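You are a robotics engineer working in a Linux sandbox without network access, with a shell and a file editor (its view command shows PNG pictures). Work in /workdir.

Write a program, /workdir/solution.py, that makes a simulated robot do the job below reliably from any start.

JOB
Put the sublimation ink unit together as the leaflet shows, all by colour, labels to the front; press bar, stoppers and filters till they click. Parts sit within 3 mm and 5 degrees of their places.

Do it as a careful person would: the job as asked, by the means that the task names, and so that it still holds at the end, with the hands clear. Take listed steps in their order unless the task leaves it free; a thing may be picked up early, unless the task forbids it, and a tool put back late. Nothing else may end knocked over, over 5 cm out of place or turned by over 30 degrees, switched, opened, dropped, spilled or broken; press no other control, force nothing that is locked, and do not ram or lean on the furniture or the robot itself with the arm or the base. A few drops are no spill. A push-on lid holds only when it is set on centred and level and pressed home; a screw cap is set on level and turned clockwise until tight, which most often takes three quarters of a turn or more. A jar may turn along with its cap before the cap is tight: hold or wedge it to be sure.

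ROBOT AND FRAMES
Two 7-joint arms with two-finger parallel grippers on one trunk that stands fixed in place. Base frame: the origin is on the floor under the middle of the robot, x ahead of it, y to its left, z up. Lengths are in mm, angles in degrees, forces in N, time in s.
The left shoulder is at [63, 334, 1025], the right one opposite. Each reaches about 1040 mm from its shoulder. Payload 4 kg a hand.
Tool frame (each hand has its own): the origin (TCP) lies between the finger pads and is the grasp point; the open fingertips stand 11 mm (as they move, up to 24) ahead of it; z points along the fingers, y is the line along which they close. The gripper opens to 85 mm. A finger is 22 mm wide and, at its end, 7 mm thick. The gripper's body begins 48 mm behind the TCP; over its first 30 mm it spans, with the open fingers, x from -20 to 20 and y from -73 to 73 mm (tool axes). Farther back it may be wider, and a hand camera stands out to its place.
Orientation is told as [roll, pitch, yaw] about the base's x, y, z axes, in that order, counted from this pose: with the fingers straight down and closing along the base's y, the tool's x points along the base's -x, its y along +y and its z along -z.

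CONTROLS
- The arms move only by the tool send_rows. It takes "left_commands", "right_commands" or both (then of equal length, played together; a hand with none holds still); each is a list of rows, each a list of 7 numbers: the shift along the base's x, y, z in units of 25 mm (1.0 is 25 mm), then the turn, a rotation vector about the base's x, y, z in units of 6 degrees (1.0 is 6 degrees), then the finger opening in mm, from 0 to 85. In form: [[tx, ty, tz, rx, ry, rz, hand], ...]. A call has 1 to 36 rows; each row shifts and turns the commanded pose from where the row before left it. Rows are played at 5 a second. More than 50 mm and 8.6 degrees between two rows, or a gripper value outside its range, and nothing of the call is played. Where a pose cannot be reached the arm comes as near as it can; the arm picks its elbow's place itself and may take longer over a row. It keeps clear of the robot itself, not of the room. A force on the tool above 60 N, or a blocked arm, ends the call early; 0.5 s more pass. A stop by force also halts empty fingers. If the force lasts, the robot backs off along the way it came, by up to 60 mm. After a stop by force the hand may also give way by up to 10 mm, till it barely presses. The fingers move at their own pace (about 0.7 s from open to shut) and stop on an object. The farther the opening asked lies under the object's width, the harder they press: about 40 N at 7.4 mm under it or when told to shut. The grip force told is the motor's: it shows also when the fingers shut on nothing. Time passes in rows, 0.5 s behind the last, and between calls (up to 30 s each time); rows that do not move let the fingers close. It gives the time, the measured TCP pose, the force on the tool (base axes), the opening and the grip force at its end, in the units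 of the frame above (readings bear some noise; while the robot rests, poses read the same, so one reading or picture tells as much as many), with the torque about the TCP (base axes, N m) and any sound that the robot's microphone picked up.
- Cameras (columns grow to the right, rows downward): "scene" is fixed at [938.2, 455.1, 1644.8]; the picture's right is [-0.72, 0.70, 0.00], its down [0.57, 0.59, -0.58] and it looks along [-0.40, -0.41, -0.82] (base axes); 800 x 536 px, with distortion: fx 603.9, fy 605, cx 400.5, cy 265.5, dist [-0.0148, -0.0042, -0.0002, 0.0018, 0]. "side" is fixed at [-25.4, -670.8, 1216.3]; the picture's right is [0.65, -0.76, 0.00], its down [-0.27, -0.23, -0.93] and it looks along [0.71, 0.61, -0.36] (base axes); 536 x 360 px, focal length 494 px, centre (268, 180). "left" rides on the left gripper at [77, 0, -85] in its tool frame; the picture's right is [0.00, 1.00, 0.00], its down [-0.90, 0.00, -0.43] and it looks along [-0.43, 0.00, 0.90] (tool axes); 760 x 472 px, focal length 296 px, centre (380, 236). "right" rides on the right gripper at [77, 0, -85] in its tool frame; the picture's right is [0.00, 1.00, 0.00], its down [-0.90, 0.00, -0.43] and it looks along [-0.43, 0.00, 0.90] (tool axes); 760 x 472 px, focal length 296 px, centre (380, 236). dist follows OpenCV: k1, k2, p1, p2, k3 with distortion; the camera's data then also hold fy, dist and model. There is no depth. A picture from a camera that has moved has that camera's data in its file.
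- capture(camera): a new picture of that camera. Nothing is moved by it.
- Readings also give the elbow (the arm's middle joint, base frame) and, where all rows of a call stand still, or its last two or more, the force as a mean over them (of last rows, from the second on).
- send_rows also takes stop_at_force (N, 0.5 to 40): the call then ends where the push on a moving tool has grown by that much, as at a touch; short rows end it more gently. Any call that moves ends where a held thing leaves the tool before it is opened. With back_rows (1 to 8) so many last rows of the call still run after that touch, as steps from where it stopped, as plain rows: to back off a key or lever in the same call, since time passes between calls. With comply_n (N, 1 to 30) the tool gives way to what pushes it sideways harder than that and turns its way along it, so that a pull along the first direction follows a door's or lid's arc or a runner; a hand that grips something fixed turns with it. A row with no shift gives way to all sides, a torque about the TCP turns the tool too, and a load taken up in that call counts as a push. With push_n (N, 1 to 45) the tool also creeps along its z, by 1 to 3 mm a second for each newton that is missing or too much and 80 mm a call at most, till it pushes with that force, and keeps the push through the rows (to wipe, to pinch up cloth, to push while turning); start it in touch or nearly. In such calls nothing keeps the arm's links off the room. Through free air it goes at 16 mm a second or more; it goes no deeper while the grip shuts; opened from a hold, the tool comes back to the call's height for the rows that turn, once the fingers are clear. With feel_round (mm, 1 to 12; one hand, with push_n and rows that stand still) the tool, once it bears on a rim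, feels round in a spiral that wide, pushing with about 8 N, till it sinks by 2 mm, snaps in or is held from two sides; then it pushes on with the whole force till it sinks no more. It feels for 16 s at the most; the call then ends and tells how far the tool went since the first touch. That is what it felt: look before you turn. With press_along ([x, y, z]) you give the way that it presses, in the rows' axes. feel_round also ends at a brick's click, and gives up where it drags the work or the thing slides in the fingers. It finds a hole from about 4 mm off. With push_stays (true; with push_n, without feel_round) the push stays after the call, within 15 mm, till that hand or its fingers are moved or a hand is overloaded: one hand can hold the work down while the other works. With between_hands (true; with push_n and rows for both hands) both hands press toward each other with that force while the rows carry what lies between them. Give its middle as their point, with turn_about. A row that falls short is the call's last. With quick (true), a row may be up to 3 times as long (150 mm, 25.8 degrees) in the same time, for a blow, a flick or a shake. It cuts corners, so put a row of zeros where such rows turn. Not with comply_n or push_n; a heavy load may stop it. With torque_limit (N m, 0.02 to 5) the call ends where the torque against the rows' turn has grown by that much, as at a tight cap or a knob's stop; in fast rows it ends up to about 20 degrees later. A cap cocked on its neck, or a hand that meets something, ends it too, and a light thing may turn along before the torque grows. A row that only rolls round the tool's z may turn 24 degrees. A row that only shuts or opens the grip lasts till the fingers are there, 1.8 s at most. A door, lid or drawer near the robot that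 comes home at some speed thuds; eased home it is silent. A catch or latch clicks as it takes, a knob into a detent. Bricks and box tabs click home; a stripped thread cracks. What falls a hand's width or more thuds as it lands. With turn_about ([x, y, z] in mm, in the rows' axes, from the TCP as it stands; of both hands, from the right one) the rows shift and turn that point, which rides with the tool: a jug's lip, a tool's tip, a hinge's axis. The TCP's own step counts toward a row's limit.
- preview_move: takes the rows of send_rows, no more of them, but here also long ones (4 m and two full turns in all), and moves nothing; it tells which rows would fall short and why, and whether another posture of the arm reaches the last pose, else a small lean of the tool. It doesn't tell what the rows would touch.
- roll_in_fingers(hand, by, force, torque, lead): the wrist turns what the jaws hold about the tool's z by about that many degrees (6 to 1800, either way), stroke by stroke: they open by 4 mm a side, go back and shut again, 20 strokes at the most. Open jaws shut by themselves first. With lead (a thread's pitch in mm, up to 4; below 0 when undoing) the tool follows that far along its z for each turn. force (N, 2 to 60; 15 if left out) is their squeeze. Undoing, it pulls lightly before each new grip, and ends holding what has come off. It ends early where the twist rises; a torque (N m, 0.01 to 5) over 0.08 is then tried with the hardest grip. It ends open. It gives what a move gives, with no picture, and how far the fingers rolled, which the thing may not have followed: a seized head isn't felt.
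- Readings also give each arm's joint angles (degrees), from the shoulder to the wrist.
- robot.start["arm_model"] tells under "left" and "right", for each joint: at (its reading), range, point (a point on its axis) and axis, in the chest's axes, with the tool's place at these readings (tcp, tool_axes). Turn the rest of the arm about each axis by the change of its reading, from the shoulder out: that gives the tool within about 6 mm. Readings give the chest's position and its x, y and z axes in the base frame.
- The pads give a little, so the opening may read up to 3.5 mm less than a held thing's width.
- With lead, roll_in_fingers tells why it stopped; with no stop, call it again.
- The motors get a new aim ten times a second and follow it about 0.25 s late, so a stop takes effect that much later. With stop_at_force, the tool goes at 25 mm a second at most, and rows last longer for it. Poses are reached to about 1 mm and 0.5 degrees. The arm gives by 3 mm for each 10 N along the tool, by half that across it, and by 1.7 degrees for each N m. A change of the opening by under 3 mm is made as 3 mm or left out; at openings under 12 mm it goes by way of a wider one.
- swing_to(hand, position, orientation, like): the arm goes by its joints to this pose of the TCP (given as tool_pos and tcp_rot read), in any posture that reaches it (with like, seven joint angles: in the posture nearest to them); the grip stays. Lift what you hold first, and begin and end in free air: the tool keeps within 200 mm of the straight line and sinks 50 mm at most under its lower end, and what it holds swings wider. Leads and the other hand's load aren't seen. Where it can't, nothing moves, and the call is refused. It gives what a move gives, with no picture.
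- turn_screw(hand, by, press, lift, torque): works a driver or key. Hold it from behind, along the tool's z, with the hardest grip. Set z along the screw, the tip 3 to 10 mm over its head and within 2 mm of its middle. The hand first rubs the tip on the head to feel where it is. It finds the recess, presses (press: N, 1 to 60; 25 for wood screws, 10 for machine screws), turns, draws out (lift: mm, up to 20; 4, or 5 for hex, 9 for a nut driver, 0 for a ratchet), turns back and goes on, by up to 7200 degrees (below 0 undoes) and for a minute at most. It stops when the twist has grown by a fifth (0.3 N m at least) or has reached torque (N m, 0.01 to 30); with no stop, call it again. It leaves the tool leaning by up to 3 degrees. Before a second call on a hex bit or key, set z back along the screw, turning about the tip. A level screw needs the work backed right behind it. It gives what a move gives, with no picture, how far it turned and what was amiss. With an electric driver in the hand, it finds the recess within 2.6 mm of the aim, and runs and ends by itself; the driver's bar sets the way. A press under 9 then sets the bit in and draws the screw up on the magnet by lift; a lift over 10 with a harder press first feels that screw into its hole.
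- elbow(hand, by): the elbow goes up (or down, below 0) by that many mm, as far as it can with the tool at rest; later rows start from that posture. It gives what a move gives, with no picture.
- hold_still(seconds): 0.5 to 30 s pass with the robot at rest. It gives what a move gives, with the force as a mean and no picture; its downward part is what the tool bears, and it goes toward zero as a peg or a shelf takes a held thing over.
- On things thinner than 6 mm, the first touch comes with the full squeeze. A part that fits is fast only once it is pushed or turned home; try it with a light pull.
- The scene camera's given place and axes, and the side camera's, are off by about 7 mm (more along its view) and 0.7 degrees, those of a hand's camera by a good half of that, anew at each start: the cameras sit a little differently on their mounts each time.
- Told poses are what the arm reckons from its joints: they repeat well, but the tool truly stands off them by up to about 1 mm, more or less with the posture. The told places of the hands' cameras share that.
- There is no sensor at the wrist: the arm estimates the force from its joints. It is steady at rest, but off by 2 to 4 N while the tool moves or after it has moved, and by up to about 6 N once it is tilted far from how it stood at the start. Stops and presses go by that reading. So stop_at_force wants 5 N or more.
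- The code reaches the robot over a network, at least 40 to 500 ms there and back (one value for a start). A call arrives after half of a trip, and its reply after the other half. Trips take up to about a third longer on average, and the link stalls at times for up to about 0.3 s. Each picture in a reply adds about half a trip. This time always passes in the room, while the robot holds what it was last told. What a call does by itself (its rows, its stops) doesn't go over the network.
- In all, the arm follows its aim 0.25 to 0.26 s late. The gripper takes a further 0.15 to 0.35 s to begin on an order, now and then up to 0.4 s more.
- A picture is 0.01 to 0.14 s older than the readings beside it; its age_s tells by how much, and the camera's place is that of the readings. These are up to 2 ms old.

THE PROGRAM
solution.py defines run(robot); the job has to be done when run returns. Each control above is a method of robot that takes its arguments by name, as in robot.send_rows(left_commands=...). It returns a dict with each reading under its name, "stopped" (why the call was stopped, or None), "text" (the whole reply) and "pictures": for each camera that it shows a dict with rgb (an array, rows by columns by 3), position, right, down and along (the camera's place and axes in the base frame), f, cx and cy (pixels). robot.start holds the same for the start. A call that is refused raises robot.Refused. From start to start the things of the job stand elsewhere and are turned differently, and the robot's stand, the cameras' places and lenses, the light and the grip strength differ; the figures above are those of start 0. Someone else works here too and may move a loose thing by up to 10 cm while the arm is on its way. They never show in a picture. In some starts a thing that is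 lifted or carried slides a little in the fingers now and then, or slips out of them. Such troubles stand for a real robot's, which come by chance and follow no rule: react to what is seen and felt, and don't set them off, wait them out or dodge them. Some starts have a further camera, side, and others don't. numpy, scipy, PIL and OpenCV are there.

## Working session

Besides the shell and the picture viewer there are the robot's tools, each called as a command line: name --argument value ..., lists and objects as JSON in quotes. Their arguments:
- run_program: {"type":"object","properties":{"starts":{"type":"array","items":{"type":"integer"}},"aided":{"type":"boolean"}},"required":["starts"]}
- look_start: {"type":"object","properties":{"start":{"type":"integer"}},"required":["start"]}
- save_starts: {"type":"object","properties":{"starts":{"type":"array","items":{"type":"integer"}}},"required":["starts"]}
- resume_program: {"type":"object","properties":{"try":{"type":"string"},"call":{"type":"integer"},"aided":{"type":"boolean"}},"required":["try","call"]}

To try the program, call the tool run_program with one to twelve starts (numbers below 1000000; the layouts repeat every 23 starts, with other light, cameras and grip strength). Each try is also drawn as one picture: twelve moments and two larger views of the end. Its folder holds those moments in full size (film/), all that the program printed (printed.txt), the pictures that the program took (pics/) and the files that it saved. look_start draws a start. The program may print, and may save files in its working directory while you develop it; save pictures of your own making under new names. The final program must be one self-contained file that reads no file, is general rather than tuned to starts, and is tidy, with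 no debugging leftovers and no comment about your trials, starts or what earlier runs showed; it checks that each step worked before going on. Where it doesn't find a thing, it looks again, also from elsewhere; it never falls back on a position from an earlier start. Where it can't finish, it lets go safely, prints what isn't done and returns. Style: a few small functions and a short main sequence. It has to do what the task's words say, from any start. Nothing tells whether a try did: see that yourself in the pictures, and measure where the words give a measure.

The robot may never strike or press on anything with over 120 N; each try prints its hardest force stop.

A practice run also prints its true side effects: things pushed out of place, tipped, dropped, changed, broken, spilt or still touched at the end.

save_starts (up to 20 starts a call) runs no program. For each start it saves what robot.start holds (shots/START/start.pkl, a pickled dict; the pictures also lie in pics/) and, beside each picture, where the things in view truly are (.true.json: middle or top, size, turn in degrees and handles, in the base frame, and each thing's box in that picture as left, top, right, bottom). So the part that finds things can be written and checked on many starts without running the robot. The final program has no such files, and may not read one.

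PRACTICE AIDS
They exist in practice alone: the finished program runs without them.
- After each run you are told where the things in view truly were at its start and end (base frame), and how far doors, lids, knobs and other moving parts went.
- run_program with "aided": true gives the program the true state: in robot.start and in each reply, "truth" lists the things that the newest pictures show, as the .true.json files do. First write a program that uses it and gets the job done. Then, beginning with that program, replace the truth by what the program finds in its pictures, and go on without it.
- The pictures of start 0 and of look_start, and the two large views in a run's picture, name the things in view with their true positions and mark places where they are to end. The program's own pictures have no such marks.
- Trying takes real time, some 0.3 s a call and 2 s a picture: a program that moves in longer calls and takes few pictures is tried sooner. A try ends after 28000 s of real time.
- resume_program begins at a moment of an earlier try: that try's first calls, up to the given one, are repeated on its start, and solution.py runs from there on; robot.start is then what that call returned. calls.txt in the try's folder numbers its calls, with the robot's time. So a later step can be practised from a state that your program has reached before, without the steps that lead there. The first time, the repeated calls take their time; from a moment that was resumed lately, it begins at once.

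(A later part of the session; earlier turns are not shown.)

run_program --starts '[92,94,96,97,98,100,101,103,107,113]' --aided true

```text
start 92: the program ran to its end; ended at 235 s after 112 calls; force stops 0; side effects: none; picture: runs/019_start92/film.png
truly, at the start (base frame, mm): ink tank holder middle [696.0, 151.0, 808.0], turned -88.0 degrees; cyan ink tank middle [592.0, 320.0, 804.0], turned -112.0 degrees; magenta ink tank middle [787.0, 259.0, 804.0], turned 152.0 degrees; yellow ink tank middle [679.0, 344.0, 804.0], turned -78.0 degrees; black ink tank middle [621.0, 433.0, 804.0], turned 3.0 degrees; retaining bar middle [530.0, 231.0, 766.0], turned 89.0 degrees; cyan fill stopper middle [516.0, -41.0, 767.0], turned -27.0 degrees; magenta fill stopper middle [707.0, -65.0, 767.0], turned -127.0 degrees; yellow fill stopper middle [621.0, 145.0, 767.0], turned -179.0 degrees; black fill stopper middle [729.0, -25.0, 767.0], turned 136.0 degrees; cyan air filter middle [658.0, -50.0, 768.0], turned 55.0 degrees; magenta air filter middle [566.0, 171.0, 768.0], turned -153.0 degrees; yellow air filter middle [605.0, 105.0, 768.0], turned 8.0 degrees; black air filter middle [506.0, 93.0, 768.0], turned 27.0 degrees; plug block middle [580.0, -5.0, 766.0], turned -90.0 degrees; leaflet middle [693.0, -335.0, 893.0], turned -104.0 degrees
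truly, at the end (base frame, mm): ink tank holder middle [696.0, 151.0, 808.0], turned -88.0 degrees; cyan ink tank middle [592.0, 320.0, 804.0], turned -112.0 degrees; magenta ink tank middle [787.0, 259.0, 804.0], turned 152.0 degrees; yellow ink tank middle [679.0, 344.0, 804.0], turned -78.0 degrees; black ink tank middle [621.0, 433.0, 804.0], turned 3.0 degrees; retaining bar middle [530.0, 231.0, 766.0], turned 89.0 degrees; cyan fill stopper middle [516.0, -41.0, 767.0], turned -27.0 degrees; magenta fill stopper middle [707.0, -65.0, 767.0], turned -127.0 degrees; yellow fill stopper middle [621.0, 145.0, 767.0], turned -179.0 degrees; black fill stopper middle [729.0, -25.0, 767.0], turned 136.0 degrees; cyan air filter middle [658.0, -50.0, 768.0], turned 55.0 degrees; magenta air filter middle [566.0, 171.0, 768.0], turned -153.0 degrees; yellow air filter middle [605.0, 105.0, 768.0], turned 8.0 degrees; black air filter middle [506.0, 93.0, 768.0], turned 27.0 degrees; lint roller middle [822.0, -40.0, 786.0], turned -86.0 degrees; plug block middle [580.0, -5.0, 766.0], turned -90.0 degrees
truly, parts that move: sticky roll turns from 0 (shut) to 360 (open) degrees: 0 at the start, 0 to 0 on the way, 0 at the end

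start 94: the program ran to its end; ended at 204 s after 110 calls; force stops 0; side effects: none; picture: runs/019_start94/film.png
truly, at the start (base frame, mm): ink tank holder middle [691.0, 138.0, 808.0], turned -90.0 degrees; cyan ink tank middle [572.0, 328.0, 804.0], turned -81.0 degrees; magenta ink tank middle [718.0, 397.0, 804.0], turned -124.0 degrees; yellow ink tank middle [720.0, 324.0, 804.0], turned 77.0 degrees; black ink tank middle [617.0, 448.0, 804.0], turned -52.0 degrees; retaining bar middle [575.0, 208.0, 779.0], turned -62.0 degrees; cyan fill stopper middle [754.0, -56.0, 767.0], turned -37.0 degrees; magenta fill stopper middle [516.0, 327.0, 767.0], turned 15.0 degrees; yellow fill stopper middle [517.0, -5.0, 767.0], turned -33.0 degrees; black fill stopper middle [761.0, 47.0, 767.0], turned 168.0 degrees; cyan air filter middle [611.0, 27.0, 780.0], turned -92.0 degrees; magenta air filter middle [701.0, -55.0, 768.0], turned -83.0 degrees; yellow air filter middle [517.0, -151.0, 768.0], turned 129.0 degrees; black air filter middle [655.0, -40.0, 768.0], turned -99.0 degrees; plug block middle [589.0, 6.0, 766.0], turned -92.0 degrees; leaflet middle [693.0, -335.0, 893.0], turned -104.0 degrees
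truly, at the end (base frame, mm): ink tank holder middle [691.0, 138.0, 808.0], turned -90.0 degrees; cyan ink tank middle [572.0, 328.0, 804.0], turned -81.0 degrees; magenta ink tank middle [718.0, 397.0, 804.0], turned -124.0 degrees; yellow ink tank middle [720.0, 324.0, 804.0], turned 77.0 degrees; black ink tank middle [617.0, 448.0, 804.0], turned -52.0 degrees; retaining bar middle [575.0, 208.0, 779.0], turned -62.0 degrees; cyan fill stopper middle [754.0, -56.0, 767.0], turned -37.0 degrees; magenta fill stopper middle [516.0, 327.0, 767.0], turned 15.0 degrees; yellow fill stopper middle [517.0, -5.0, 767.0], turned -33.0 degrees; black fill stopper middle [761.0, 47.0, 767.0], turned 168.0 degrees; cyan air filter middle [611.0, 27.0, 780.0], turned -92.0 degrees; magenta air filter middle [701.0, -55.0, 768.0], turned -83.0 degrees; yellow air filter middle [517.0, -151.0, 768.0], turned 129.0 degrees; black air filter middle [655.0, -40.0, 768.0], turned -99.0 degrees; wave transfer middle [865.0, 195.0, 760.0], its own corners [[820.0, 249.0, 760.0], [811.0, 149.0, 760.0], [910.0, 141.0, 760.0], [919.0, 240.0, 760.0]], 100% lying open; lint roller middle [822.0, -40.0, 786.0], turned -86.0 degrees
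truly, parts that move: sticky roll turns from 0 (shut) to 360 (open) degrees: 0 at the start, 0 to 0 on the way, 0 at the end

start 96: the program ran to its end; ended at 205 s after 110 calls; force stops 0; side effects: none; picture: runs/019_start96/film.png
truly, at the start (base frame, mm): ink tank holder middle [784.0, 37.0, 808.0], turned -93.0 degrees; cyan ink tank middle [603.0, 246.0, 804.0], turned -72.0 degrees; magenta ink tank middle [781.0, 354.0, 804.0], turned -105.0 degrees; yellow ink tank middle [746.0, 231.0, 804.0], turned -21.0 degrees; black ink tank middle [630.0, 322.0, 804.0], turned 6.0 degrees; retaining bar middle [636.0, 103.0, 779.0], turned -68.0 degrees; cyan fill stopper middle [609.0, -126.0, 775.0], turned -90.0 degrees; magenta fill stopper middle [707.0, -68.0, 767.0], turned 32.0 degrees; yellow fill stopper middle [570.0, -109.0, 767.0], turned 12.0 degrees; black fill stopper middle [565.0, -176.0, 767.0], turned 110.0 degrees; cyan air filter middle [570.0, -77.0, 768.0], turned 43.0 degrees; magenta air filter middle [740.0, -163.0, 768.0], turned 138.0 degrees; yellow air filter middle [651.0, -42.0, 780.0], turned -90.0 degrees; black air filter middle [693.0, -161.0, 768.0], turned 107.0 degrees; plug block middle [630.0, -105.0, 766.0], turned -90.0 degrees; leaflet middle [729.0, -432.0, 893.0], turned -105.0 degrees
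truly, at the end (base frame, mm): ink tank holder middle [784.0, 37.0, 808.0], turned -93.0 degrees; cyan ink tank middle [603.0, 246.0, 804.0], turned -72.0 degrees; magenta ink tank middle [781.0, 354.0, 804.0], turned -105.0 degrees; yellow ink tank middle [746.0, 231.0, 804.0], turned -21.0 degrees; black ink tank middle [630.0, 322.0, 804.0], turned 6.0 degrees; retaining bar middle [636.0, 103.0, 779.0], turned -68.0 degrees; cyan fill stopper middle [609.0, -126.0, 775.0], turned -90.0 degrees; magenta fill stopper middle [707.0, -68.0, 767.0], turned 32.0 degrees; yellow fill stopper middle [570.0, -109.0, 767.0], turned 12.0 degrees; black fill stopper middle [565.0, -176.0, 767.0], turned 110.0 degrees; cyan air filter middle [570.0, -77.0, 768.0], turned 43.0 degrees; magenta air filter middle [740.0, -163.0, 768.0], turned 138.0 degrees; yellow air filter middle [651.0, -42.0, 780.0], turned -90.0 degrees; black air filter middle [693.0, -161.0, 768.0], turned 107.0 degrees; plug block middle [630.0, -105.0, 766.0], turned -90.0 degrees; lint roller middle [872.0, -140.0, 786.0], turned -86.0 degrees
truly, parts that move: window sash turns from 0 (shut) to 80 (open) degrees: 0 at the start, 0 to 0 on the way, 0 at the end

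start 97: the program ran to its end; ended at 233 s after 111 calls; force stops 0; side effects: none; picture: runs/019_start97/film.png
truly, at the start (base frame, mm): ink tank holder middle [749.0, 52.0, 808.0], turned -87.0 degrees; cyan ink tank middle [659.0, 226.0, 804.0], turned -95.0 degrees; magenta ink tank middle [716.0, 290.0, 804.0], turned -32.0 degrees; yellow ink tank middle [730.0, 225.0, 804.0], turned -87.0 degrees; black ink tank middle [696.0, 366.0, 804.0], turned 60.0 degrees; retaining bar middle [625.0, 108.0, 779.0], turned -62.0 degrees; cyan fill stopper middle [569.0, -123.0, 767.0], turned 92.0 degrees; magenta fill stopper middle [574.0, -70.0, 767.0], turned -91.0 degrees; yellow fill stopper middle [702.0, -159.0, 767.0], turned 90.0 degrees; black fill stopper middle [751.0, -124.0, 767.0], turned -62.0 degrees; cyan air filter middle [651.0, -84.0, 780.0], turned -90.0 degrees; magenta air filter middle [705.0, -124.0, 768.0], turned -141.0 degrees; yellow air filter middle [562.0, -15.0, 768.0], turned 139.0 degrees; black air filter middle [651.0, -126.0, 780.0], turned -90.0 degrees; plug block middle [630.0, -105.0, 766.0], turned -90.0 degrees
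truly, at the end (base frame, mm): ink tank holder middle [749.0, 52.0, 808.0], turned -87.0 degrees; cyan ink tank middle [659.0, 226.0, 804.0], turned -95.0 degrees; magenta ink tank middle [716.0, 290.0, 804.0], turned -32.0 degrees; yellow ink tank middle [730.0, 225.0, 804.0], turned -87.0 degrees; black ink tank middle [696.0, 366.0, 804.0], turned 60.0 degrees; retaining bar middle [625.0, 108.0, 779.0], turned -62.0 degrees; cyan fill stopper middle [569.0, -123.0, 767.0], turned 92.0 degrees; magenta fill stopper middle [574.0, -70.0, 767.0], turned -91.0 degrees; yellow fill stopper middle [702.0, -159.0, 767.0], turned 90.0 degrees; black fill stopper middle [751.0, -124.0, 767.0], turned -62.0 degrees; cyan air filter middle [651.0, -84.0, 780.0], turned -90.0 degrees; magenta air filter middle [705.0, -124.0, 768.0], turned -141.0 degrees; yellow air filter middle [562.0, -15.0, 768.0], turned 139.0 degrees; black air filter middle [651.0, -126.0, 780.0], turned -90.0 degrees; plug block middle [630.0, -105.0, 766.0], turned -90.0 degrees; lint roller middle [872.0, -140.0, 786.0], turned -86.0 degrees
truly, parts that move: sticky roll turns from 0 (shut) to 360 (open) degrees: 0 at the start, 0 to 0 on the way, 0 at the end

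start 98: the program ran to its end; ended at 240 s after 112 calls; force stops 0; side effects: none; picture: runs/019_start98/film.png
truly, at the start (base frame, mm): ink tank holder middle [641.0, 138.0, 808.0], turned -90.0 degrees; cyan ink tank middle [515.0, 347.0, 804.0], turned -65.0 degrees; magenta ink tank middle [514.0, 469.0, 804.0], turned -55.0 degrees; yellow ink tank middle [652.0, 340.0, 804.0], turned -92.0 degrees; black ink tank middle [606.0, 427.0, 804.0], turned -25.0 degrees; retaining bar middle [523.0, 213.0, 779.0], turned -61.0 degrees; cyan fill stopper middle [509.0, -26.0, 775.0], turned -90.0 degrees; magenta fill stopper middle [469.0, -156.0, 767.0], turned -122.0 degrees; yellow fill stopper middle [704.0, 59.0, 767.0], turned -86.0 degrees; black fill stopper middle [705.0, -65.0, 767.0], turned -11.0 degrees; cyan air filter middle [705.0, 137.0, 768.0], turned 108.0 degrees; magenta air filter middle [461.0, -19.0, 768.0], turned 79.0 degrees; yellow air filter middle [624.0, -41.0, 768.0], turned -177.0 degrees; black air filter middle [460.0, -75.0, 769.0], turned 14.0 degrees; plug block middle [530.0, -5.0, 766.0], turned -90.0 degrees; leaflet middle [643.0, -335.0, 893.0], turned -104.0 degrees
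truly, at the end (base frame, mm): ink tank holder middle [641.0, 138.0, 808.0], turned -90.0 degrees; cyan ink tank middle [515.0, 347.0, 804.0], turned -65.0 degrees; magenta ink tank middle [514.0, 469.0, 804.0], turned -55.0 degrees; yellow ink tank middle [652.0, 340.0, 804.0], turned -92.0 degrees; black ink tank middle [606.0, 427.0, 804.0], turned -25.0 degrees; retaining bar middle [523.0, 213.0, 779.0], turned -61.0 degrees; cyan fill stopper middle [509.0, -26.0, 775.0], turned -90.0 degrees; magenta fill stopper middle [469.0, -156.0, 767.0], turned -122.0 degrees; yellow fill stopper middle [704.0, 59.0, 767.0], turned -86.0 degrees; black fill stopper middle [705.0, -65.0, 767.0], turned -11.0 degrees; cyan air filter middle [705.0, 137.0, 768.0], turned 108.0 degrees; magenta air filter middle [461.0, -19.0, 768.0], turned 79.0 degrees; yellow air filter middle [624.0, -41.0, 768.0], turned -177.0 degrees; black air filter middle [460.0, -75.0, 769.0], turned 14.0 degrees; lint roller middle [772.0, -40.0, 786.0], turned -86.0 degrees; sticky roll middle [776.0, -94.0, 786.0], turned to 0.0 degrees (shut 0.0, open 360.0)
truly, parts that move: sticky roll turns from 0 (shut) to 360 (open) degrees: 0 at the start, 0 to 0 on the way, 0 at the end

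start 100: the program ran to its end; ended at 197 s after 107 calls; force stops 0; side effects: none; picture: runs/019_start100/film.png
truly, at the start (base frame, mm): ink tank holder middle [691.0, 88.0, 808.0], turned -90.0 degrees; cyan ink tank middle [595.0, 236.0, 804.0], turned 166.0 degrees; magenta ink tank middle [778.0, 297.0, 804.0], turned -47.0 degrees; yellow ink tank middle [663.0, 277.0, 804.0], turned 35.0 degrees; black ink tank middle [555.0, 313.0, 804.0], turned -36.0 degrees; retaining bar middle [507.0, 145.0, 765.0], turned -77.0 degrees; cyan fill stopper middle [734.0, -73.0, 767.0], turned -5.0 degrees; magenta fill stopper middle [519.0, -105.0, 767.0], turned 76.0 degrees; yellow fill stopper middle [516.0, -18.0, 767.0], turned -154.0 degrees; black fill stopper middle [754.0, 171.0, 767.0], turned -9.0 degrees; cyan air filter middle [519.0, -176.0, 768.0], turned 8.0 degrees; magenta air filter middle [601.0, -118.0, 780.0], turned -90.0 degrees; yellow air filter middle [743.0, -125.0, 768.0], turned -92.0 degrees; black air filter middle [669.0, -99.0, 768.0], turned 110.0 degrees; plug block middle [580.0, -55.0, 766.0], turned -90.0 degrees; leaflet middle [693.0, -385.0, 893.0], turned -104.0 degrees
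truly, at the end (base frame, mm): ink tank holder middle [691.0, 88.0, 808.0], turned -90.0 degrees; cyan ink tank middle [595.0, 236.0, 804.0], turned 166.0 degrees; magenta ink tank middle [778.0, 297.0, 804.0], turned -47.0 degrees; yellow ink tank middle [663.0, 277.0, 804.0], turned 35.0 degrees; black ink tank middle [555.0, 313.0, 804.0], turned -36.0 degrees; retaining bar middle [507.0, 145.0, 765.0], turned -77.0 degrees; cyan fill stopper middle [734.0, -73.0, 767.0], turned -5.0 degrees; magenta fill stopper middle [519.0, -105.0, 767.0], turned 76.0 degrees; yellow fill stopper middle [516.0, -18.0, 767.0], turned -154.0 degrees; black fill stopper middle [754.0, 171.0, 767.0], turned -9.0 degrees; cyan air filter middle [519.0, -176.0, 768.0], turned 8.0 degrees; magenta air filter middle [601.0, -118.0, 780.0], turned -90.0 degrees; yellow air filter middle [743.0, -125.0, 768.0], turned -92.0 degrees; black air filter middle [669.0, -99.0, 768.0], turned 110.0 degrees; flower transfer middle [870.0, 270.0, 760.0], its own corners [[815.0, 314.0, 760.0], [826.0, 215.0, 760.0], [925.0, 225.0, 760.0], [915.0, 325.0, 760.0]], 100% lying open; wave transfer middle [865.0, 145.0, 760.0], its own corners [[820.0, 199.0, 760.0], [811.0, 99.0, 760.0], [910.0, 91.0, 760.0], [919.0, 190.0, 760.0]], 100% lying open
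truly, parts that move: window handle turns from 0 (shut) to 90 (open) degrees: 0 at the start, 0 to 0 on the way, 0 at the end

start 101: the program ran to its end; ended at 203 s after 115 calls; force stops 0; side effects: none; picture: runs/019_start101/film.png
truly, at the start (base frame, mm): ink tank holder middle [635.0, 153.0, 808.0], turned -92.0 degrees; cyan ink tank middle [517.0, 345.0, 804.0], turned -76.0 degrees; magenta ink tank middle [723.0, 256.0, 804.0], turned 152.0 degrees; yellow ink tank middle [600.0, 355.0, 804.0], turned -117.0 degrees; black ink tank middle [710.0, 471.0, 804.0], turned -98.0 degrees; retaining bar middle [527.0, 211.0, 779.0], turned -66.0 degrees; cyan fill stopper middle [663.0, -57.0, 767.0], turned 110.0 degrees; magenta fill stopper middle [472.0, -123.0, 767.0], turned 143.0 degrees; yellow fill stopper middle [461.0, 67.0, 767.0], turned 144.0 degrees; black fill stopper middle [610.0, -72.0, 767.0], turned -18.0 degrees; cyan air filter middle [690.0, -8.0, 768.0], turned 11.0 degrees; magenta air filter middle [466.0, 15.0, 768.0], turned -117.0 degrees; yellow air filter middle [662.0, 343.0, 768.0], turned 7.0 degrees; black air filter middle [551.0, -26.0, 780.0], turned -90.0 degrees; plug block middle [530.0, -5.0, 766.0], turned -90.0 degrees; leaflet middle [643.0, -335.0, 893.0], turned -104.0 degrees
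truly, at the end (base frame, mm): ink tank holder middle [635.0, 153.0, 808.0], turned -92.0 degrees; cyan ink tank middle [517.0, 345.0, 804.0], turned -76.0 degrees; magenta ink tank middle [723.0, 256.0, 804.0], turned 152.0 degrees; yellow ink tank middle [600.0, 355.0, 804.0], turned -117.0 degrees; black ink tank middle [710.0, 471.0, 804.0], turned -98.0 degrees; retaining bar middle [527.0, 211.0, 779.0], turned -66.0 degrees; cyan fill stopper middle [663.0, -57.0, 767.0], turned 110.0 degrees; magenta fill stopper middle [472.0, -123.0, 767.0], turned 143.0 degrees; yellow fill stopper middle [461.0, 67.0, 767.0], turned 144.0 degrees; black fill stopper middle [610.0, -72.0, 767.0], turned -18.0 degrees; cyan air filter middle [690.0, -8.0, 768.0], turned 11.0 degrees; magenta air filter middle [466.0, 15.0, 768.0], turned -117.0 degrees; yellow air filter middle [662.0, 343.0, 768.0], turned 7.0 degrees; black air filter middle [551.0, -26.0, 780.0], turned -90.0 degrees; plug block middle [530.0, -5.0, 766.0], turned -90.0 degrees; lint roller middle [772.0, -40.0, 786.0], turned -86.0 degrees
truly, parts that move: sticky roll turns from 0 (shut) to 360 (open) degrees: 0 at the start, 0 to 0 on the way, 0 at the end

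start 103: the program ran to its end; ended at 221 s after 111 calls; force stops 0; side effects: none; picture: runs/019_start103/film.png
truly, at the start (base frame, mm): ink tank holder middle [722.0, 154.0, 808.0], turned -80.0 degrees; cyan ink tank middle [582.0, 355.0, 804.0], turned -89.0 degrees; magenta ink tank middle [752.0, 482.0, 804.0], turned -25.0 degrees; yellow ink tank middle [701.0, 355.0, 804.0], turned -34.0 degrees; black ink tank middle [582.0, 432.0, 804.0], turned 64.0 degrees; retaining bar middle [584.0, 204.0, 779.0], turned -55.0 degrees; cyan fill stopper middle [667.0, -19.0, 767.0], turned -167.0 degrees; magenta fill stopper middle [640.0, -66.0, 767.0], turned -110.0 degrees; yellow fill stopper middle [517.0, -141.0, 767.0], turned -113.0 degrees; black fill stopper middle [511.0, -103.0, 767.0], turned 180.0 degrees; cyan air filter middle [518.0, -46.0, 768.0], turned 49.0 degrees; magenta air filter middle [601.0, -68.0, 780.0], turned -90.0 degrees; yellow air filter middle [681.0, -82.0, 768.0], turned -121.0 degrees; black air filter middle [745.0, -74.0, 768.0], turned -24.0 degrees; plug block middle [580.0, -5.0, 766.0], turned -90.0 degrees; leaflet middle [693.0, -335.0, 893.0], turned -104.0 degrees
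truly, at the end (base frame, mm): ink tank holder middle [722.0, 154.0, 808.0], turned -80.0 degrees; cyan ink tank middle [582.0, 355.0, 804.0], turned -89.0 degrees; magenta ink tank middle [752.0, 482.0, 804.0], turned -25.0 degrees; yellow ink tank middle [701.0, 355.0, 804.0], turned -34.0 degrees; black ink tank middle [582.0, 432.0, 804.0], turned 64.0 degrees; retaining bar middle [584.0, 204.0, 779.0], turned -55.0 degrees; cyan fill stopper middle [667.0, -19.0, 767.0], turned -167.0 degrees; magenta fill stopper middle [640.0, -66.0, 767.0], turned -110.0 degrees; yellow fill stopper middle [517.0, -141.0, 767.0], turned -113.0 degrees; black fill stopper middle [511.0, -103.0, 767.0], turned 180.0 degrees; cyan air filter middle [518.0, -46.0, 768.0], turned 49.0 degrees; magenta air filter middle [601.0, -68.0, 780.0], turned -90.0 degrees; yellow air filter middle [681.0, -82.0, 768.0], turned -121.0 degrees; black air filter middle [745.0, -74.0, 768.0], turned -24.0 degrees; plug block middle [580.0, -5.0, 766.0], turned -90.0 degrees; lint roller middle [822.0, -40.0, 786.0], turned -86.0 degrees
truly, parts that move: sticky roll turns from 0 (shut) to 360 (open) degrees: 0 at the start, 0 to 0 on the way, 0 at the end

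start 107: the program ran to its end; ended at 201 s after 105 calls; force stops 0; side effects: none; picture: runs/019_start107/film.png
truly, at the start (base frame, mm): ink tank holder middle [675.0, 123.0, 808.0], turned -89.0 degrees; cyan ink tank middle [516.0, 295.0, 804.0], turned -96.0 degrees; magenta ink tank middle [535.0, 381.0, 804.0], turned 20.0 degrees; yellow ink tank middle [691.0, 307.0, 804.0], turned 171.0 degrees; black ink tank middle [610.0, 384.0, 804.0], turned -143.0 degrees; retaining bar middle [464.0, 148.0, 766.0], turned -105.0 degrees; cyan fill stopper middle [509.0, -76.0, 775.0], turned -90.0 degrees; magenta fill stopper middle [475.0, -206.0, 767.0], turned 78.0 degrees; yellow fill stopper middle [703.0, -48.0, 767.0], turned 35.0 degrees; black fill stopper middle [538.0, 161.0, 767.0], turned 71.0 degrees; cyan air filter middle [624.0, -45.0, 768.0], turned -4.0 degrees; magenta air filter middle [623.0, -131.0, 768.0], turned 4.0 degrees; yellow air filter middle [581.0, 276.0, 768.0], turned 18.0 degrees; black air filter middle [466.0, -23.0, 768.0], turned -8.0 degrees; plug block middle [530.0, -55.0, 766.0], turned -90.0 degrees; leaflet middle [633.0, -385.0, 893.0], turned -100.0 degrees
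truly, at the end (base frame, mm): ink tank holder middle [675.0, 123.0, 808.0], turned -89.0 degrees; cyan ink tank middle [516.0, 295.0, 804.0], turned -96.0 degrees; magenta ink tank middle [535.0, 381.0, 804.0], turned 20.0 degrees; yellow ink tank middle [691.0, 307.0, 804.0], turned 171.0 degrees; black ink tank middle [610.0, 384.0, 804.0], turned -143.0 degrees; retaining bar middle [464.0, 148.0, 766.0], turned -105.0 degrees; cyan fill stopper middle [509.0, -76.0, 775.0], turned -90.0 degrees; magenta fill stopper middle [475.0, -206.0, 767.0], turned 78.0 degrees; yellow fill stopper middle [703.0, -48.0, 767.0], turned 35.0 degrees; black fill stopper middle [538.0, 161.0, 767.0], turned 71.0 degrees; cyan air filter middle [624.0, -45.0, 768.0], turned -4.0 degrees; magenta air filter middle [623.0, -131.0, 768.0], turned 4.0 degrees; yellow air filter middle [581.0, 276.0, 768.0], turned 18.0 degrees; black air filter middle [466.0, -23.0, 768.0], turned -8.0 degrees; flower transfer middle [820.0, 270.0, 760.0], its own corners [[765.0, 314.0, 760.0], [776.0, 215.0, 760.0], [875.0, 226.0, 760.0], [864.0, 325.0, 760.0]], 100% lying open; wave transfer middle [815.0, 145.0, 760.0], its own corners [[770.0, 199.0, 760.0], [761.0, 100.0, 760.0], [860.0, 91.0, 760.0], [869.0, 190.0, 760.0]], 100% lying open
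truly, parts that move: sticky roll turns from 0 (shut) to 360 (open) degrees: 0 at the start, 0 to 0 on the way, 0 at the end

start 113: the program ran to its end; ended at 205 s after 112 calls; force stops 0; side effects: none; picture: runs/019_start113/film.png
truly, at the start (base frame, mm): ink tank holder middle [687.0, 39.0, 808.0], turned -91.0 degrees; cyan ink tank middle [573.0, 249.0, 804.0], turned -105.0 degrees; magenta ink tank middle [548.0, 333.0, 804.0], turned 14.0 degrees; yellow ink tank middle [651.0, 246.0, 804.0], turned -41.0 degrees; black ink tank middle [784.0, 106.0, 804.0], turned -94.0 degrees; retaining bar middle [575.0, 108.0, 779.0], turned -62.0 degrees; cyan fill stopper middle [559.0, -126.0, 775.0], turned -90.0 degrees; magenta fill stopper middle [520.0, -221.0, 767.0], turned 39.0 degrees; yellow fill stopper middle [516.0, -116.0, 767.0], turned 46.0 degrees; black fill stopper middle [751.0, -26.0, 767.0], turned 151.0 degrees; cyan air filter middle [721.0, -161.0, 768.0], turned 62.0 degrees; magenta air filter middle [651.0, -165.0, 768.0], turned -160.0 degrees; yellow air filter middle [502.0, -159.0, 768.0], turned 145.0 degrees; black air filter middle [601.0, -126.0, 780.0], turned -90.0 degrees; plug block middle [580.0, -105.0, 766.0], turned -90.0 degrees; leaflet middle [693.0, -435.0, 893.0], turned -104.0 degrees
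truly, at the end (base frame, mm): ink tank holder middle [687.0, 39.0, 808.0], turned -91.0 degrees; cyan ink tank middle [573.0, 249.0, 804.0], turned -105.0 degrees; magenta ink tank middle [548.0, 333.0, 804.0], turned 14.0 degrees; yellow ink tank middle [651.0, 246.0, 804.0], turned -41.0 degrees; black ink tank middle [784.0, 106.0, 804.0], turned -94.0 degrees; retaining bar middle [575.0, 108.0, 779.0], turned -62.0 degrees; cyan fill stopper middle [559.0, -126.0, 775.0], turned -90.0 degrees; magenta fill stopper middle [520.0, -221.0, 767.0], turned 39.0 degrees; yellow fill stopper middle [516.0, -116.0, 767.0], turned 46.0 degrees; black fill stopper middle [751.0, -26.0, 767.0], turned 151.0 degrees; cyan air filter middle [721.0, -161.0, 768.0], turned 62.0 degrees; magenta air filter middle [651.0, -165.0, 768.0], turned -160.0 degrees; yellow air filter middle [502.0, -159.0, 768.0], turned 145.0 degrees; black air filter middle [601.0, -126.0, 780.0], turned -90.0 degrees; wave transfer middle [865.0, 95.0, 760.0], its own corners [[820.0, 149.0, 760.0], [811.0, 49.0, 760.0], [910.0, 41.0, 760.0], [919.0, 140.0, 760.0]], 100% lying open; flower transfer middle [870.0, 220.0, 760.0], its own corners [[815.0, 264.0, 760.0], [826.0, 165.0, 760.0], [925.0, 175.0, 760.0], [915.0, 275.0, 760.0]], 100% lying open
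truly, parts that move: window sash turns from 0 (shut) to 80 (open) degrees: 0 at the start, 0 to 0 on the way, 0 at the end; sticky roll turns from 0 (shut) to 360 (open) degrees: 0 at the start, 0 to 0 on the way, 0 at the end
```

```bash
cd /workdir && wc -l src/*.py && cat mk.sh && cat src/a_geom.py src/b_fit.py
```

```text
  199 src/a_geom.py
  198 src/b_fit.py
  155 src/c_find.py
   95 src/d_bench.py
   77 src/d_grip.py
  135 src/e_hand.py
  221 src/f_move.py
  366 src/g_job.py
 1446 total
cat src/[a-y]_*.py harness.py $1 > solution.py
"""Assemble the sublimation ink unit: tanks, retaining bar, fill stoppers, air filters.

Poses are 4 x 4 matrices (mm). Every thing is a set of boxes and upright cylinders in its own
frame; these shapes serve to find it, to measure its pose and to keep the hands clear of it.
"""
import collections
import contextlib
import copy
import functools
import itertools
import warnings

import cv2
import numpy as np
from scipy import ndimage
from scipy.spatial.transform import Rotation

warnings.filterwarnings("ignore", "Gimbal lock")
X, Y, Z = np.eye(3)
RANDOM = np.random.default_rng(0)


# ---------------------------------------------------------------- poses

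def frame(point=(0, 0, 0), turn=(0, 0, 0)):
    """Pose from a point and a rotation vector in degrees."""
    pose = np.eye(4)
    pose[:3, :3] = cv2.Rodrigues(np.radians(np.asarray(turn, float)))[0]
    pose[:3, 3] = point
    return pose


def inverse(pose):
    return np.linalg.inv(pose)


def apply(pose, points):
    return np.asarray(points) @ pose[:3, :3].T + pose[:3, 3]


def placed(poses, points):
    """The points (first three columns) at each of the poses."""
    return (poses[:, :3, :3] @ points[:, :3].T + poses[:, :3, 3:]).transpose(0, 2, 1)


def nudged(pose, shift=(0, 0, 0), turn=(0, 0, 0)):
    """The pose shifted, and turned about its own origin, along the outer axes."""
    result = frame(turn=turn) @ pose
    result[:3, 3] = pose[:3, 3] + shift
    return result


def raised(poses, height):
    return frame(Z * height) @ poses


def turn_between(start, end):
    return Rotation.from_matrix(end[:3, :3] @ start[:3, :3].T).as_rotvec(degrees=True)


def distance(one, other):
    return np.linalg.norm(one[:3, 3] - other[:3, 3])


# ---------------------------------------------------------------- shapes

def box(x0, x1, y0, y1, z0, z1):
    low, high = np.array([x0, y0, z0]), np.array([x1, y1, z1])
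    return [0, *(low + high) / 2, *abs(high - low) / 2]


def rod(diameter, z0, z1, x=0, y=0):
    return [1, x, y, (z0 + z1) / 2, diameter / 2, diameter / 2, (z1 - z0) / 2]


TABLE = 760
COLOURS = ("cyan", "magenta", "yellow", "black")
POCKET_X = dict(zip(COLOURS, (-63, -21, 21, 63)))
BORE_Y = {"stopper": -21, "filter": 21}
FLOOR, RIM, TANK_TOP, PORT_TOP, PORT_Y, POST_X, POST_TOP, STEM = 7, 39, 80, 88, 16, 93, 87, 7

SHAPES = {name: np.array(parts, float) for name, parts in {
    "holder": [box(-85, 85, y * 25.7, y * 29.8, 4, RIM) for y in (-1, 1)]
    + [box(x - 3.3, x + 3.3, -25.7, 25.7, 4, RIM) for x in (-42, 0, 42)]
    + [box(x * 80.7, x * 85, -25.7, 25.7, 4, RIM) for x in (-1, 1)]
    + [rod(10, 4, POST_TOP, x) for x in (-POST_X, POST_X)]
    + [rod(5, POST_TOP, 96, x) for x in (-POST_X, POST_X)]
    + [box(-102.5, 167, -36.5, 36.5, 0, 4), box(107.5, 160, -26, 19.5, 4, 40.5)],
    "tank": [box(-16.8, 16.8, -24.8, 24.8, 0, 55.5), box(-17, 17, -25, 25, 55.5, TANK_TOP),
             rod(13, TANK_TOP, PORT_TOP, 0, -PORT_Y), rod(11, TANK_TOP, PORT_TOP, 0, PORT_Y),
             rod(8, PORT_TOP + .15, PORT_TOP + .2, 0, -PORT_Y), rod(5.2, PORT_TOP + .15, PORT_TOP + .2, 0, PORT_Y)],
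    "bar": [box(-87, 87, -4.5, 4.5, 0, 8), box(-11, 11, -3, 3, 8, 38)]
    + [rod(15.3, 0, 8, x) for x in (-POST_X, POST_X)] + [rod(6.2, 8.15, 8.2, x) for x in (-POST_X, POST_X)],
    "stopper": [rod(7.6, .5, STEM), rod(14, STEM, 19.8)],
    "filter": [rod(5, .3, STEM), rod(10.2, STEM, 12), rod(17, 12, 21), rod(13, 21, 23.5), rod(5.2, 23.5, 30)],
    "block": [box(-80, 80, -36, 36, 0, 12)]
    + [rod(bore, 12.15, 12.2, x, y) for x in POCKET_X.values() for y, bore in zip(BORE_Y.values(), (8.4, 5.8))],
}.items()}
TUBES = np.array([box(-68, 156, 29, 36, 0, 22), box(111, 156, 10, 35.5, 0, 54)])
FITTINGS = np.array([box(58, 102, -24, 24, -118, -76), box(30, 85, -20, 20, -145, -115),
                     box(35, 78, -46, 46, -186, -150), box(-54, -26, -22, 22, -134, -86)])
PLUGS = ("stopper", "filter")
HOLDER, BLOCK, BAR = ("holder", None), ("block", None), ("bar", None)
LEDGES = [(BLOCK, (0, 0, 12), 90), (HOLDER, (134, -3, 40.5), 40), (HOLDER, (0, 0, FLOOR + TANK_TOP), 100)]  # with their reach
TANKS = [("tank", colour) for colour in COLOURS]
ORDER = [*TANKS, BAR, *itertools.product(PLUGS, ("magenta", "yellow", "cyan", "black"))]

# Faces to pinch: closing axis, width, from and to what height the face runs, and trial places for
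# the pad (height of its lowest corner, how far its leading corner passes the thing's axis).
GRIP_FACES = {
    "tank": [(Y, 50, 40, 80, (54, 64), (11,)), (X, 34, 40, 80, (54, 64), (0, 11))],
    "bar": [(X, 22, 9, 38, (11, 19), (3.5, 7, 11)), (Y, 6, 9, 38, (11, 19), (11,))],
    "stopper": [(X, 14, STEM, 20, (0, 4, 6, 9, 12.5), (4.2, 5.8, 9, 13, 17))],
    "filter": [(X, 17, 12, 21, (2, 6, 9.5, 12.5), (5.4, 7.2, 11, 15, 19))],
}


def height_of(shape):
    return (shape[:, 3] + shape[:, 6]).max()


def middle(shape, pose):
    return apply(pose, Z * height_of(shape) / 2)


def fingertip(gap):
    """How far the fingertips stand ahead of the TCP at this opening."""
    return np.sqrt(57.5 ** 2 - (gap / 2 - 5.6) ** 2) - 33


def gripper(gap):
    """Fingers, linkage, body, camera and wrist in the tool frame."""
    tip, half = fingertip(gap), gap / 2
    parts = [box(-20, 20, -30, 30, -78, -48), rod(80, -150, -78), rod(88, -350, -142)]
    for side in (-1, 1):
        parts += [box(-11, 11, side * half, side * (half + 7), tip - 37.5, tip),
                  box(-8, 8, side * (half + 7), side * (half + 13), tip - 40, tip - 7)]
        for share in np.linspace(0, 1, 5):
            y, z = (half + 7.5) * (1 - share) + 13 * share, (tip - 44) * (1 - share) - 77 * share
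            parts.append(box(-19.5, 19.5, side * (y - 6.5), side * (y + 6.5), z - 6, z + 6))
            y, z = (half + 25) * (1 - share) + (50 + gap / 7) * share, (tip - 50) * (1 - share) - (62 + gap / 4) * share
            parts.append(box(-14, 14, side * (y - 14), side * (y + 7), z - 7, z + 7))
    return np.array(parts, float)


def outside(shape, points):
    """Distance of each point (rows) from each solid (columns); below zero inside."""
    x, y, z = abs(points.T[:, :, None] - shape.T[1:4, None])
    round_ = shape[:, 0] == 1
    x[:, round_], y[:, round_] = np.hypot(x[:, round_], y[:, round_]), -1e3
    excess = np.array([x, y, z]) - shape.T[4:, None]
    return np.sqrt((np.maximum(excess, 0) ** 2).sum(0)) + np.minimum(excess.max(0), 0)


def hidden(shape, points, eye, grow=0.0):
    """Which points the shape hides from the eye."""
    start, ray = (eye - shape[:, 1:4])[None], (points - eye)[:, None] + 1e-9
    half = np.maximum(shape[:, 4:] + grow, 1e-6)
    near, far = (-half * np.sign(ray) - start) / ray, (half * np.sign(ray) - start) / ray
    a, b = (ray[..., :2] ** 2).sum(2), (ray[..., :2] * start[..., :2]).sum(2)
    root = b * b - a * ((start[..., :2] ** 2).sum(2) - half[:, 0] ** 2)
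    round_, width = shape[:, 0] == 1, np.sqrt(np.maximum(root, 0))
    near, far = near.max(2), far.min(2)
    near = np.where(round_, np.maximum(near, (-b - width) / a), near)
    far = np.where(round_, np.minimum(far, (-b + width) / a), far)
    return ((near < far) & (near < 1) & (far > 0)).any(1)


def outline(shape, eye, step):
    """Points on the edges and contours that the eye sees, with their directions."""
    points, tangents, owners = [], [], []
    for index, (round_, *rest) in enumerate(shape):
        centre, half, lines = np.array(rest[:3]), np.array(rest[3:]), []
        if round_:
            angles = np.linspace(0, 2 * np.pi, max(12, int(7 * half[0] / step)), endpoint=False)
            ring = np.c_[np.cos(angles), np.sin(angles), 0 * angles]
            for end in ((-1, 1) if half[2] > .1 else (1,)):
                points.append(centre + ring * half[0] + Z * end * half[2])
                tangents.append(np.cross(Z, ring))
            away = eye - centre
            spread = np.arccos(min(1, half[0] / max(np.hypot(*away[:2]), 1e-6)))
            for angle in np.arctan2(away[1], away[0]) + np.array([-spread, spread]):
                lines.append((half[0] * np.array([np.cos(angle), np.sin(angle), 0]), 2))
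        else:
            for axis, one, other in itertools.product(range(3), (-1, 1), (-1, 1)):
                lines.append((np.roll([0, one, other], axis) * half, axis))
        for offset, axis in lines:
            count = int(2 * half[axis] / step)
            along = np.tile(np.eye(3)[axis], (count, 1))
            points.append(centre + offset + along * (np.arange(count)[:, None] - (count - 1) / 2) * step)
            tangents.append(along)
        owners += [index] * (sum(map(len, points)) - len(owners))
    points, tangents = np.vstack(points), np.vstack(tangents)
    gaps = outside(shape, points)
    gaps[np.arange(len(points)), owners] = 1
    keep = (gaps.min(1) > .1) & ~hidden(shape, points, eye, -.05)
    return points[keep], tangents[keep]


# ---------------------------------------------------------------- measuring in pictures

GLARE = .3  # pixels by which bright areas may seem to spread into dark ones
HUES = {"cyan": (-158, 22, .16), "magenta": (-34, 24, .16), "yellow": (52, 15, .18), "orange": (12, 22, .13),
        "wood": (35, 30, .07)}  # hue, its spread, and the tint that is too pale to count


class View:
    """One picture of a hand camera."""

    def __init__(self, picture, tool, gap, mount):
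        self.rgb = picture["rgb"]
        self.smooth = cv2.GaussianBlur(self.rgb.astype(np.float32), (0, 0), .6)
        self.paints = {}
        self.focal = picture["f"]
        self.centre = np.array([picture["cx"], picture["cy"]]) - .5
        self.told = np.eye(4)
        self.told[:3] = np.array([picture[key] for key in ("right", "down", "along", "position")]).T
        self.tool, self.gap, self.mount = tool, gap, mount

    def camera(self, mount=None):
        mount = self.mount if mount is None else mount
        return self.told @ frame(mount[:3], mount[3:])

    def blockers(self, others):
        """The gripper and these (shape, pose), in the camera's frame."""
        back = inverse(self.camera())
        return [(shape, back @ pose) for shape, pose in [(gripper(self.gap), self.tool), *others]]

    def pixels(self, points):
        """Pixels of points given in the camera's frame."""
        return points[..., :2] / np.maximum(points[..., 2:], 1) * self.focal + self.centre

    def edges(self):
        edges = grain(self.smooth, .5)
        return np.dstack([edges.real, edges.imag])

    def paint(self, name):
        """How well each pixel passes for a paint, from 0 to 255."""
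        if name not in self.paints:
            red, green, blue = cv2.split(self.smooth)
            bright = np.maximum(np.maximum(red, green), blue)
            tint = (red - (green + blue) / 2 + .866j * (green - blue)) / (bright + 20)
            grey, light = np.clip(1.7 - abs(tint) * 5, 0, 1), np.clip(bright / 70 - .7, 0, 1)
            if name in HUES:
                hue, spread, pale = HUES[name]
                off = (np.angle(tint, deg=True) - hue + 180) % 360 - 180
                likeness = np.clip(abs(tint) / pale - 1, 0, 1) * np.exp(-(off / spread) ** 2)
            elif name in ("black", "white"):
                likeness = grey * (light if name == "white" else 1 - light)
            else:
                busy = cv2.GaussianBlur(np.hypot(*cv2.split(cv2.GaussianBlur(self.edges, (0, 0), 1.2))), (0, 0), 1.5)
                busy = np.clip(busy * 3.3 - .45, 0, 1)
                likeness = grey * (busy * np.clip((260 - bright) / 110, 0, 1) if name == "glossy" else (1 - busy) * (1 - light / 2))
            self.paints[name] = np.uint8(likeness * 255)
        return self.paints[name]

    def flattened(self, image, grid, height):
        """An image of this view laid on a level grid at a height."""
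        (x, y), cell = grid[0, 0], grid[1, 0, 0] - grid[0, 0, 0]
        plane = inverse(self.camera())[:3] @ [[0, cell, x], [cell, 0, y], [0, 0, height], [0, 0, 1]]
        plane[:2] = plane[:2] * self.focal + np.outer(self.centre, plane[2])
        return cv2.warpPerspective(image, plane, grid.shape[1::-1], flags=cv2.WARP_INVERSE_MAP | cv2.INTER_LINEAR)

    def shows(self, pixels, border):
        return ((pixels > border) & (pixels < np.array(self.rgb.shape[1::-1]) - 1 - border)).all(-1)


def sample(image, pixels):
    return cv2.remap(image, pixels.astype(np.float32), None, cv2.INTER_LINEAR, borderMode=cv2.BORDER_REPLICATE)


def edges_near(view, pixels, normals, reach):
    """For each outline point: the way along its normal to the nearest clear edge, that edge's
    contrast, and whether it rises or falls in brightness."""
    steps = np.arange(-reach - 1, reach + 1.1, .5)
    line = pixels[:, None] + steps[:, None] * normals[:, None]
    along = normals[:, None, ::-1] * [1, -1]
    profile = sum(sample(view.smooth, line + along * side) for side in (-1, 0, 1)) / 3
    change = profile[:, 2:] - profile[:, :-2]
    slope = np.linalg.norm(change, axis=2) / np.sqrt(3)
    before, here, after = slope[:, :-2], slope[:, 1:-1], slope[:, 2:]
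    peak = (here >= before) & (here > after)
    contrast = peak * here * 8 / np.sqrt(profile[:, 2:-2].mean(2) + 8)
    best = np.arange(len(pixels)), (np.sqrt(contrast) * np.exp(-(steps[2:-2] / reach) ** 2)).argmax(1)
    bend = np.minimum(before[best] - 2 * here[best] + after[best], -1e-6)
    offset = steps[2:-2][best[1]] + .25 * (before[best] - after[best]) / bend * peak[best]
    return offset, contrast[best], np.tanh(change[:, 1:-1][best].mean(1) / 15)


def in_sight(view, shape, pose, blockers, step):
    """The outline points of a shape that a view shows, their pixels, and the outline's normals there.
    The pose, and those of the (shape, pose) that may hide it, are in the camera's frame."""
    points, tangents = outline(shape, inverse(pose)[:3, 3], step)
    seen = apply(pose, points)
    pixels = view.pixels(seen)
    along = view.pixels(apply(pose, points + tangents * .1)) - pixels
    length = np.linalg.norm(along, axis=1)
    keep = view.shows(pixels, 4) & (length * seen[:, 2] > .025 * view.focal)
    for other, at in blockers:
        back = inverse(at)
        keep[keep] = ~hidden(other, apply(back, seen[keep] * .99), back[:3, 3], .5)
    return points[keep], pixels[keep], (along[keep] / length[keep, None])[:, ::-1] * [1, -1]


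def fit(sights, sigma, reaches=(6, 4, 3, 2, 2), step=2.5):
    """Unknowns (prior spread sigma, zero if fixed) that lay outlines on the pictures' edges.
    A sight is (view, shape, place, blockers), where place(unknowns) is the shape's pose in the camera's frame."""
    sigma = np.array(sigma, float)
    free = np.diag(sigma)[sigma > 0]
    state = np.zeros(len(free))
    for reach in reaches:
        rows = []
        for view, shape, place, blockers in sights:
            points, pixels, normals = in_sight(view, shape, place(state @ free), blockers, step)
            if len(points):
                moved = [view.pixels(apply(place(state @ free + .01 * way), points)) - pixels for way in free]
                rows.append(np.c_[(*edges_near(view, pixels, normals, reach), 100 * (moved * normals).sum(2).T)])
        if not rows:
            break
        rows = np.vstack(rows)
        offset, strength, slopes = rows[:, 0], rows[:, 1], np.c_[rows[:, 3:], rows[:, 2] * GLARE]
        trust, change = strength ** 2 / (strength ** 2 + 36), np.zeros(len(free) + 1)
        for _ in range(5):
            weighted = slopes.T * trust / (1 + ((offset - slopes @ change) / (.25 * reach)) ** 2)
            change = np.linalg.solve(weighted @ slopes + np.eye(len(change)), weighted @ offset - [*state, 0])
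        state += change[:-1]
    return state @ free


def measure(shape, pose, views, sigma, others=(), about=None, **options):
    """The pose refined in these views, by shifts and turns along the axes of the frame about.
    Others are the (shape, pose) that may stand in the way."""
    about = frame(middle(shape, pose)) if about is None else about
    inner = inverse(about) @ pose

    def sight(view):
        outer = inverse(view.camera()) @ about
        return view, shape, lambda change: outer @ frame(change[:3], change[3:]) @ inner, view.blockers(others)

    change = fit([sight(view) for view in views], sigma, **options)
    return about @ frame(change[:3], change[3:]) @ inner


def agreement(view, shape, poses, others, blur):
    """For each of these poses, all near the first: how well the view's edges suit the shape's outline, up to 1."""
    poses = inverse(view.camera()) @ poses
    points, _, normals = in_sight(view, shape, poses[0], view.blockers(others), 1 + np.ptp(shape[:, 1:4] + shape[:, 4:]) / 60)
    if not len(points):
        return np.zeros(len(poses))
    edges = sample(cv2.GaussianBlur(view.edges, (0, 0), blur), view.pixels(placed(poses, points)))
    return (edges @ [1, 1j] @ (normals @ [1, -1j]) ** 2).real / (len(points) + 5)


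def locate(shape, pose, view, sigma, others, about=None):
    """Like measure, in one view, for a thing that may be a few sigma off. Also gives the agreement."""
    about = frame(middle(shape, pose)) if about is None else about
    draws = RANDOM.normal(0, np.linspace(0, 2, 3000)[:, None], (3000, 6)) * np.sign(sigma)
    moves = np.tile(np.eye(4), (len(draws), 1, 1))
    moves[:, :3, 3], moves[:, :3, :3] = (draws * sigma)[:, :3], Rotation.from_rotvec((draws * sigma)[:, 3:], degrees=True).as_matrix()
    poses = about @ moves @ inverse(about) @ pose
    best = poses[(agreement(view, shape, poses, others, 1.5) * np.exp(-(draws ** 2).sum(1) / 40)).argmax()]
    pose = measure(shape, best, [view], sigma, others, about, reaches=(4, 3, 2, 2), step=1.5)
    return pose, agreement(view, shape, pose[None], others, .5)[0]


def finger_marks(gap):
    """The rubber of the finger pads and the light strip beside it, in the tool frame."""
    tip, half = fingertip(gap), gap / 2
    return np.array([part for side in (-1, 1) for part in (
        box(-11, 11, side * half, side * (half + 1.3), tip - 37.5, tip),
        box(10.95, 11, side * (half + 1.45), side * (half + 6.6), tip - 37.5, tip - 2.9))])


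def grain(image, faint):
    """Clear edges as unit complex numbers at twice the angle of their normals; nil where it is plain."""
    shades = np.log(image + 12)
    across, down = cv2.Sobel(shades, -1, 1, 0), cv2.Sobel(shades, -1, 0, 1)
    xx, xy, yy = (cv2.transform(product, np.ones((1, 3))) for product in (across * across, across * down, down * down))
    return (xx - yy + 2j * xy) / (xx + yy + faint ** 2)


def camera_mount(views):
    """How the camera sits on its hand, from the fingers in its pictures."""
    shifts, score = np.mgrid[-8:8.1, -8:8.1, -14:14.1].reshape(3, -1).T, 0
    for view in views:
        pose = inverse(view.told) @ view.tool
        points, tangents = outline(finger_marks(view.gap), inverse(pose)[:3, 3], 2.5)
        along = (view.pixels(apply(pose, points + tangents)) - view.pixels(apply(pose, points))) @ [1, 1j]
        edges = sample(cv2.GaussianBlur(view.edges, (0, 0), .8), view.pixels(apply(pose, points) - shifts[:, None]))
        score -= (edges @ [1, 1j] @ (along.conj() / along)).real
    guess = np.r_[shifts[score.argmax()], 0, 0, 0]
    sights = [(view, finger_marks(view.gap),
               lambda change, view=view: inverse(view.camera(guess + change)) @ view.tool, []) for view in views]
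    return guess + fit(sights, [2, 2, 2, .1, .1, .1], (2, 2, 2), step=1)
```

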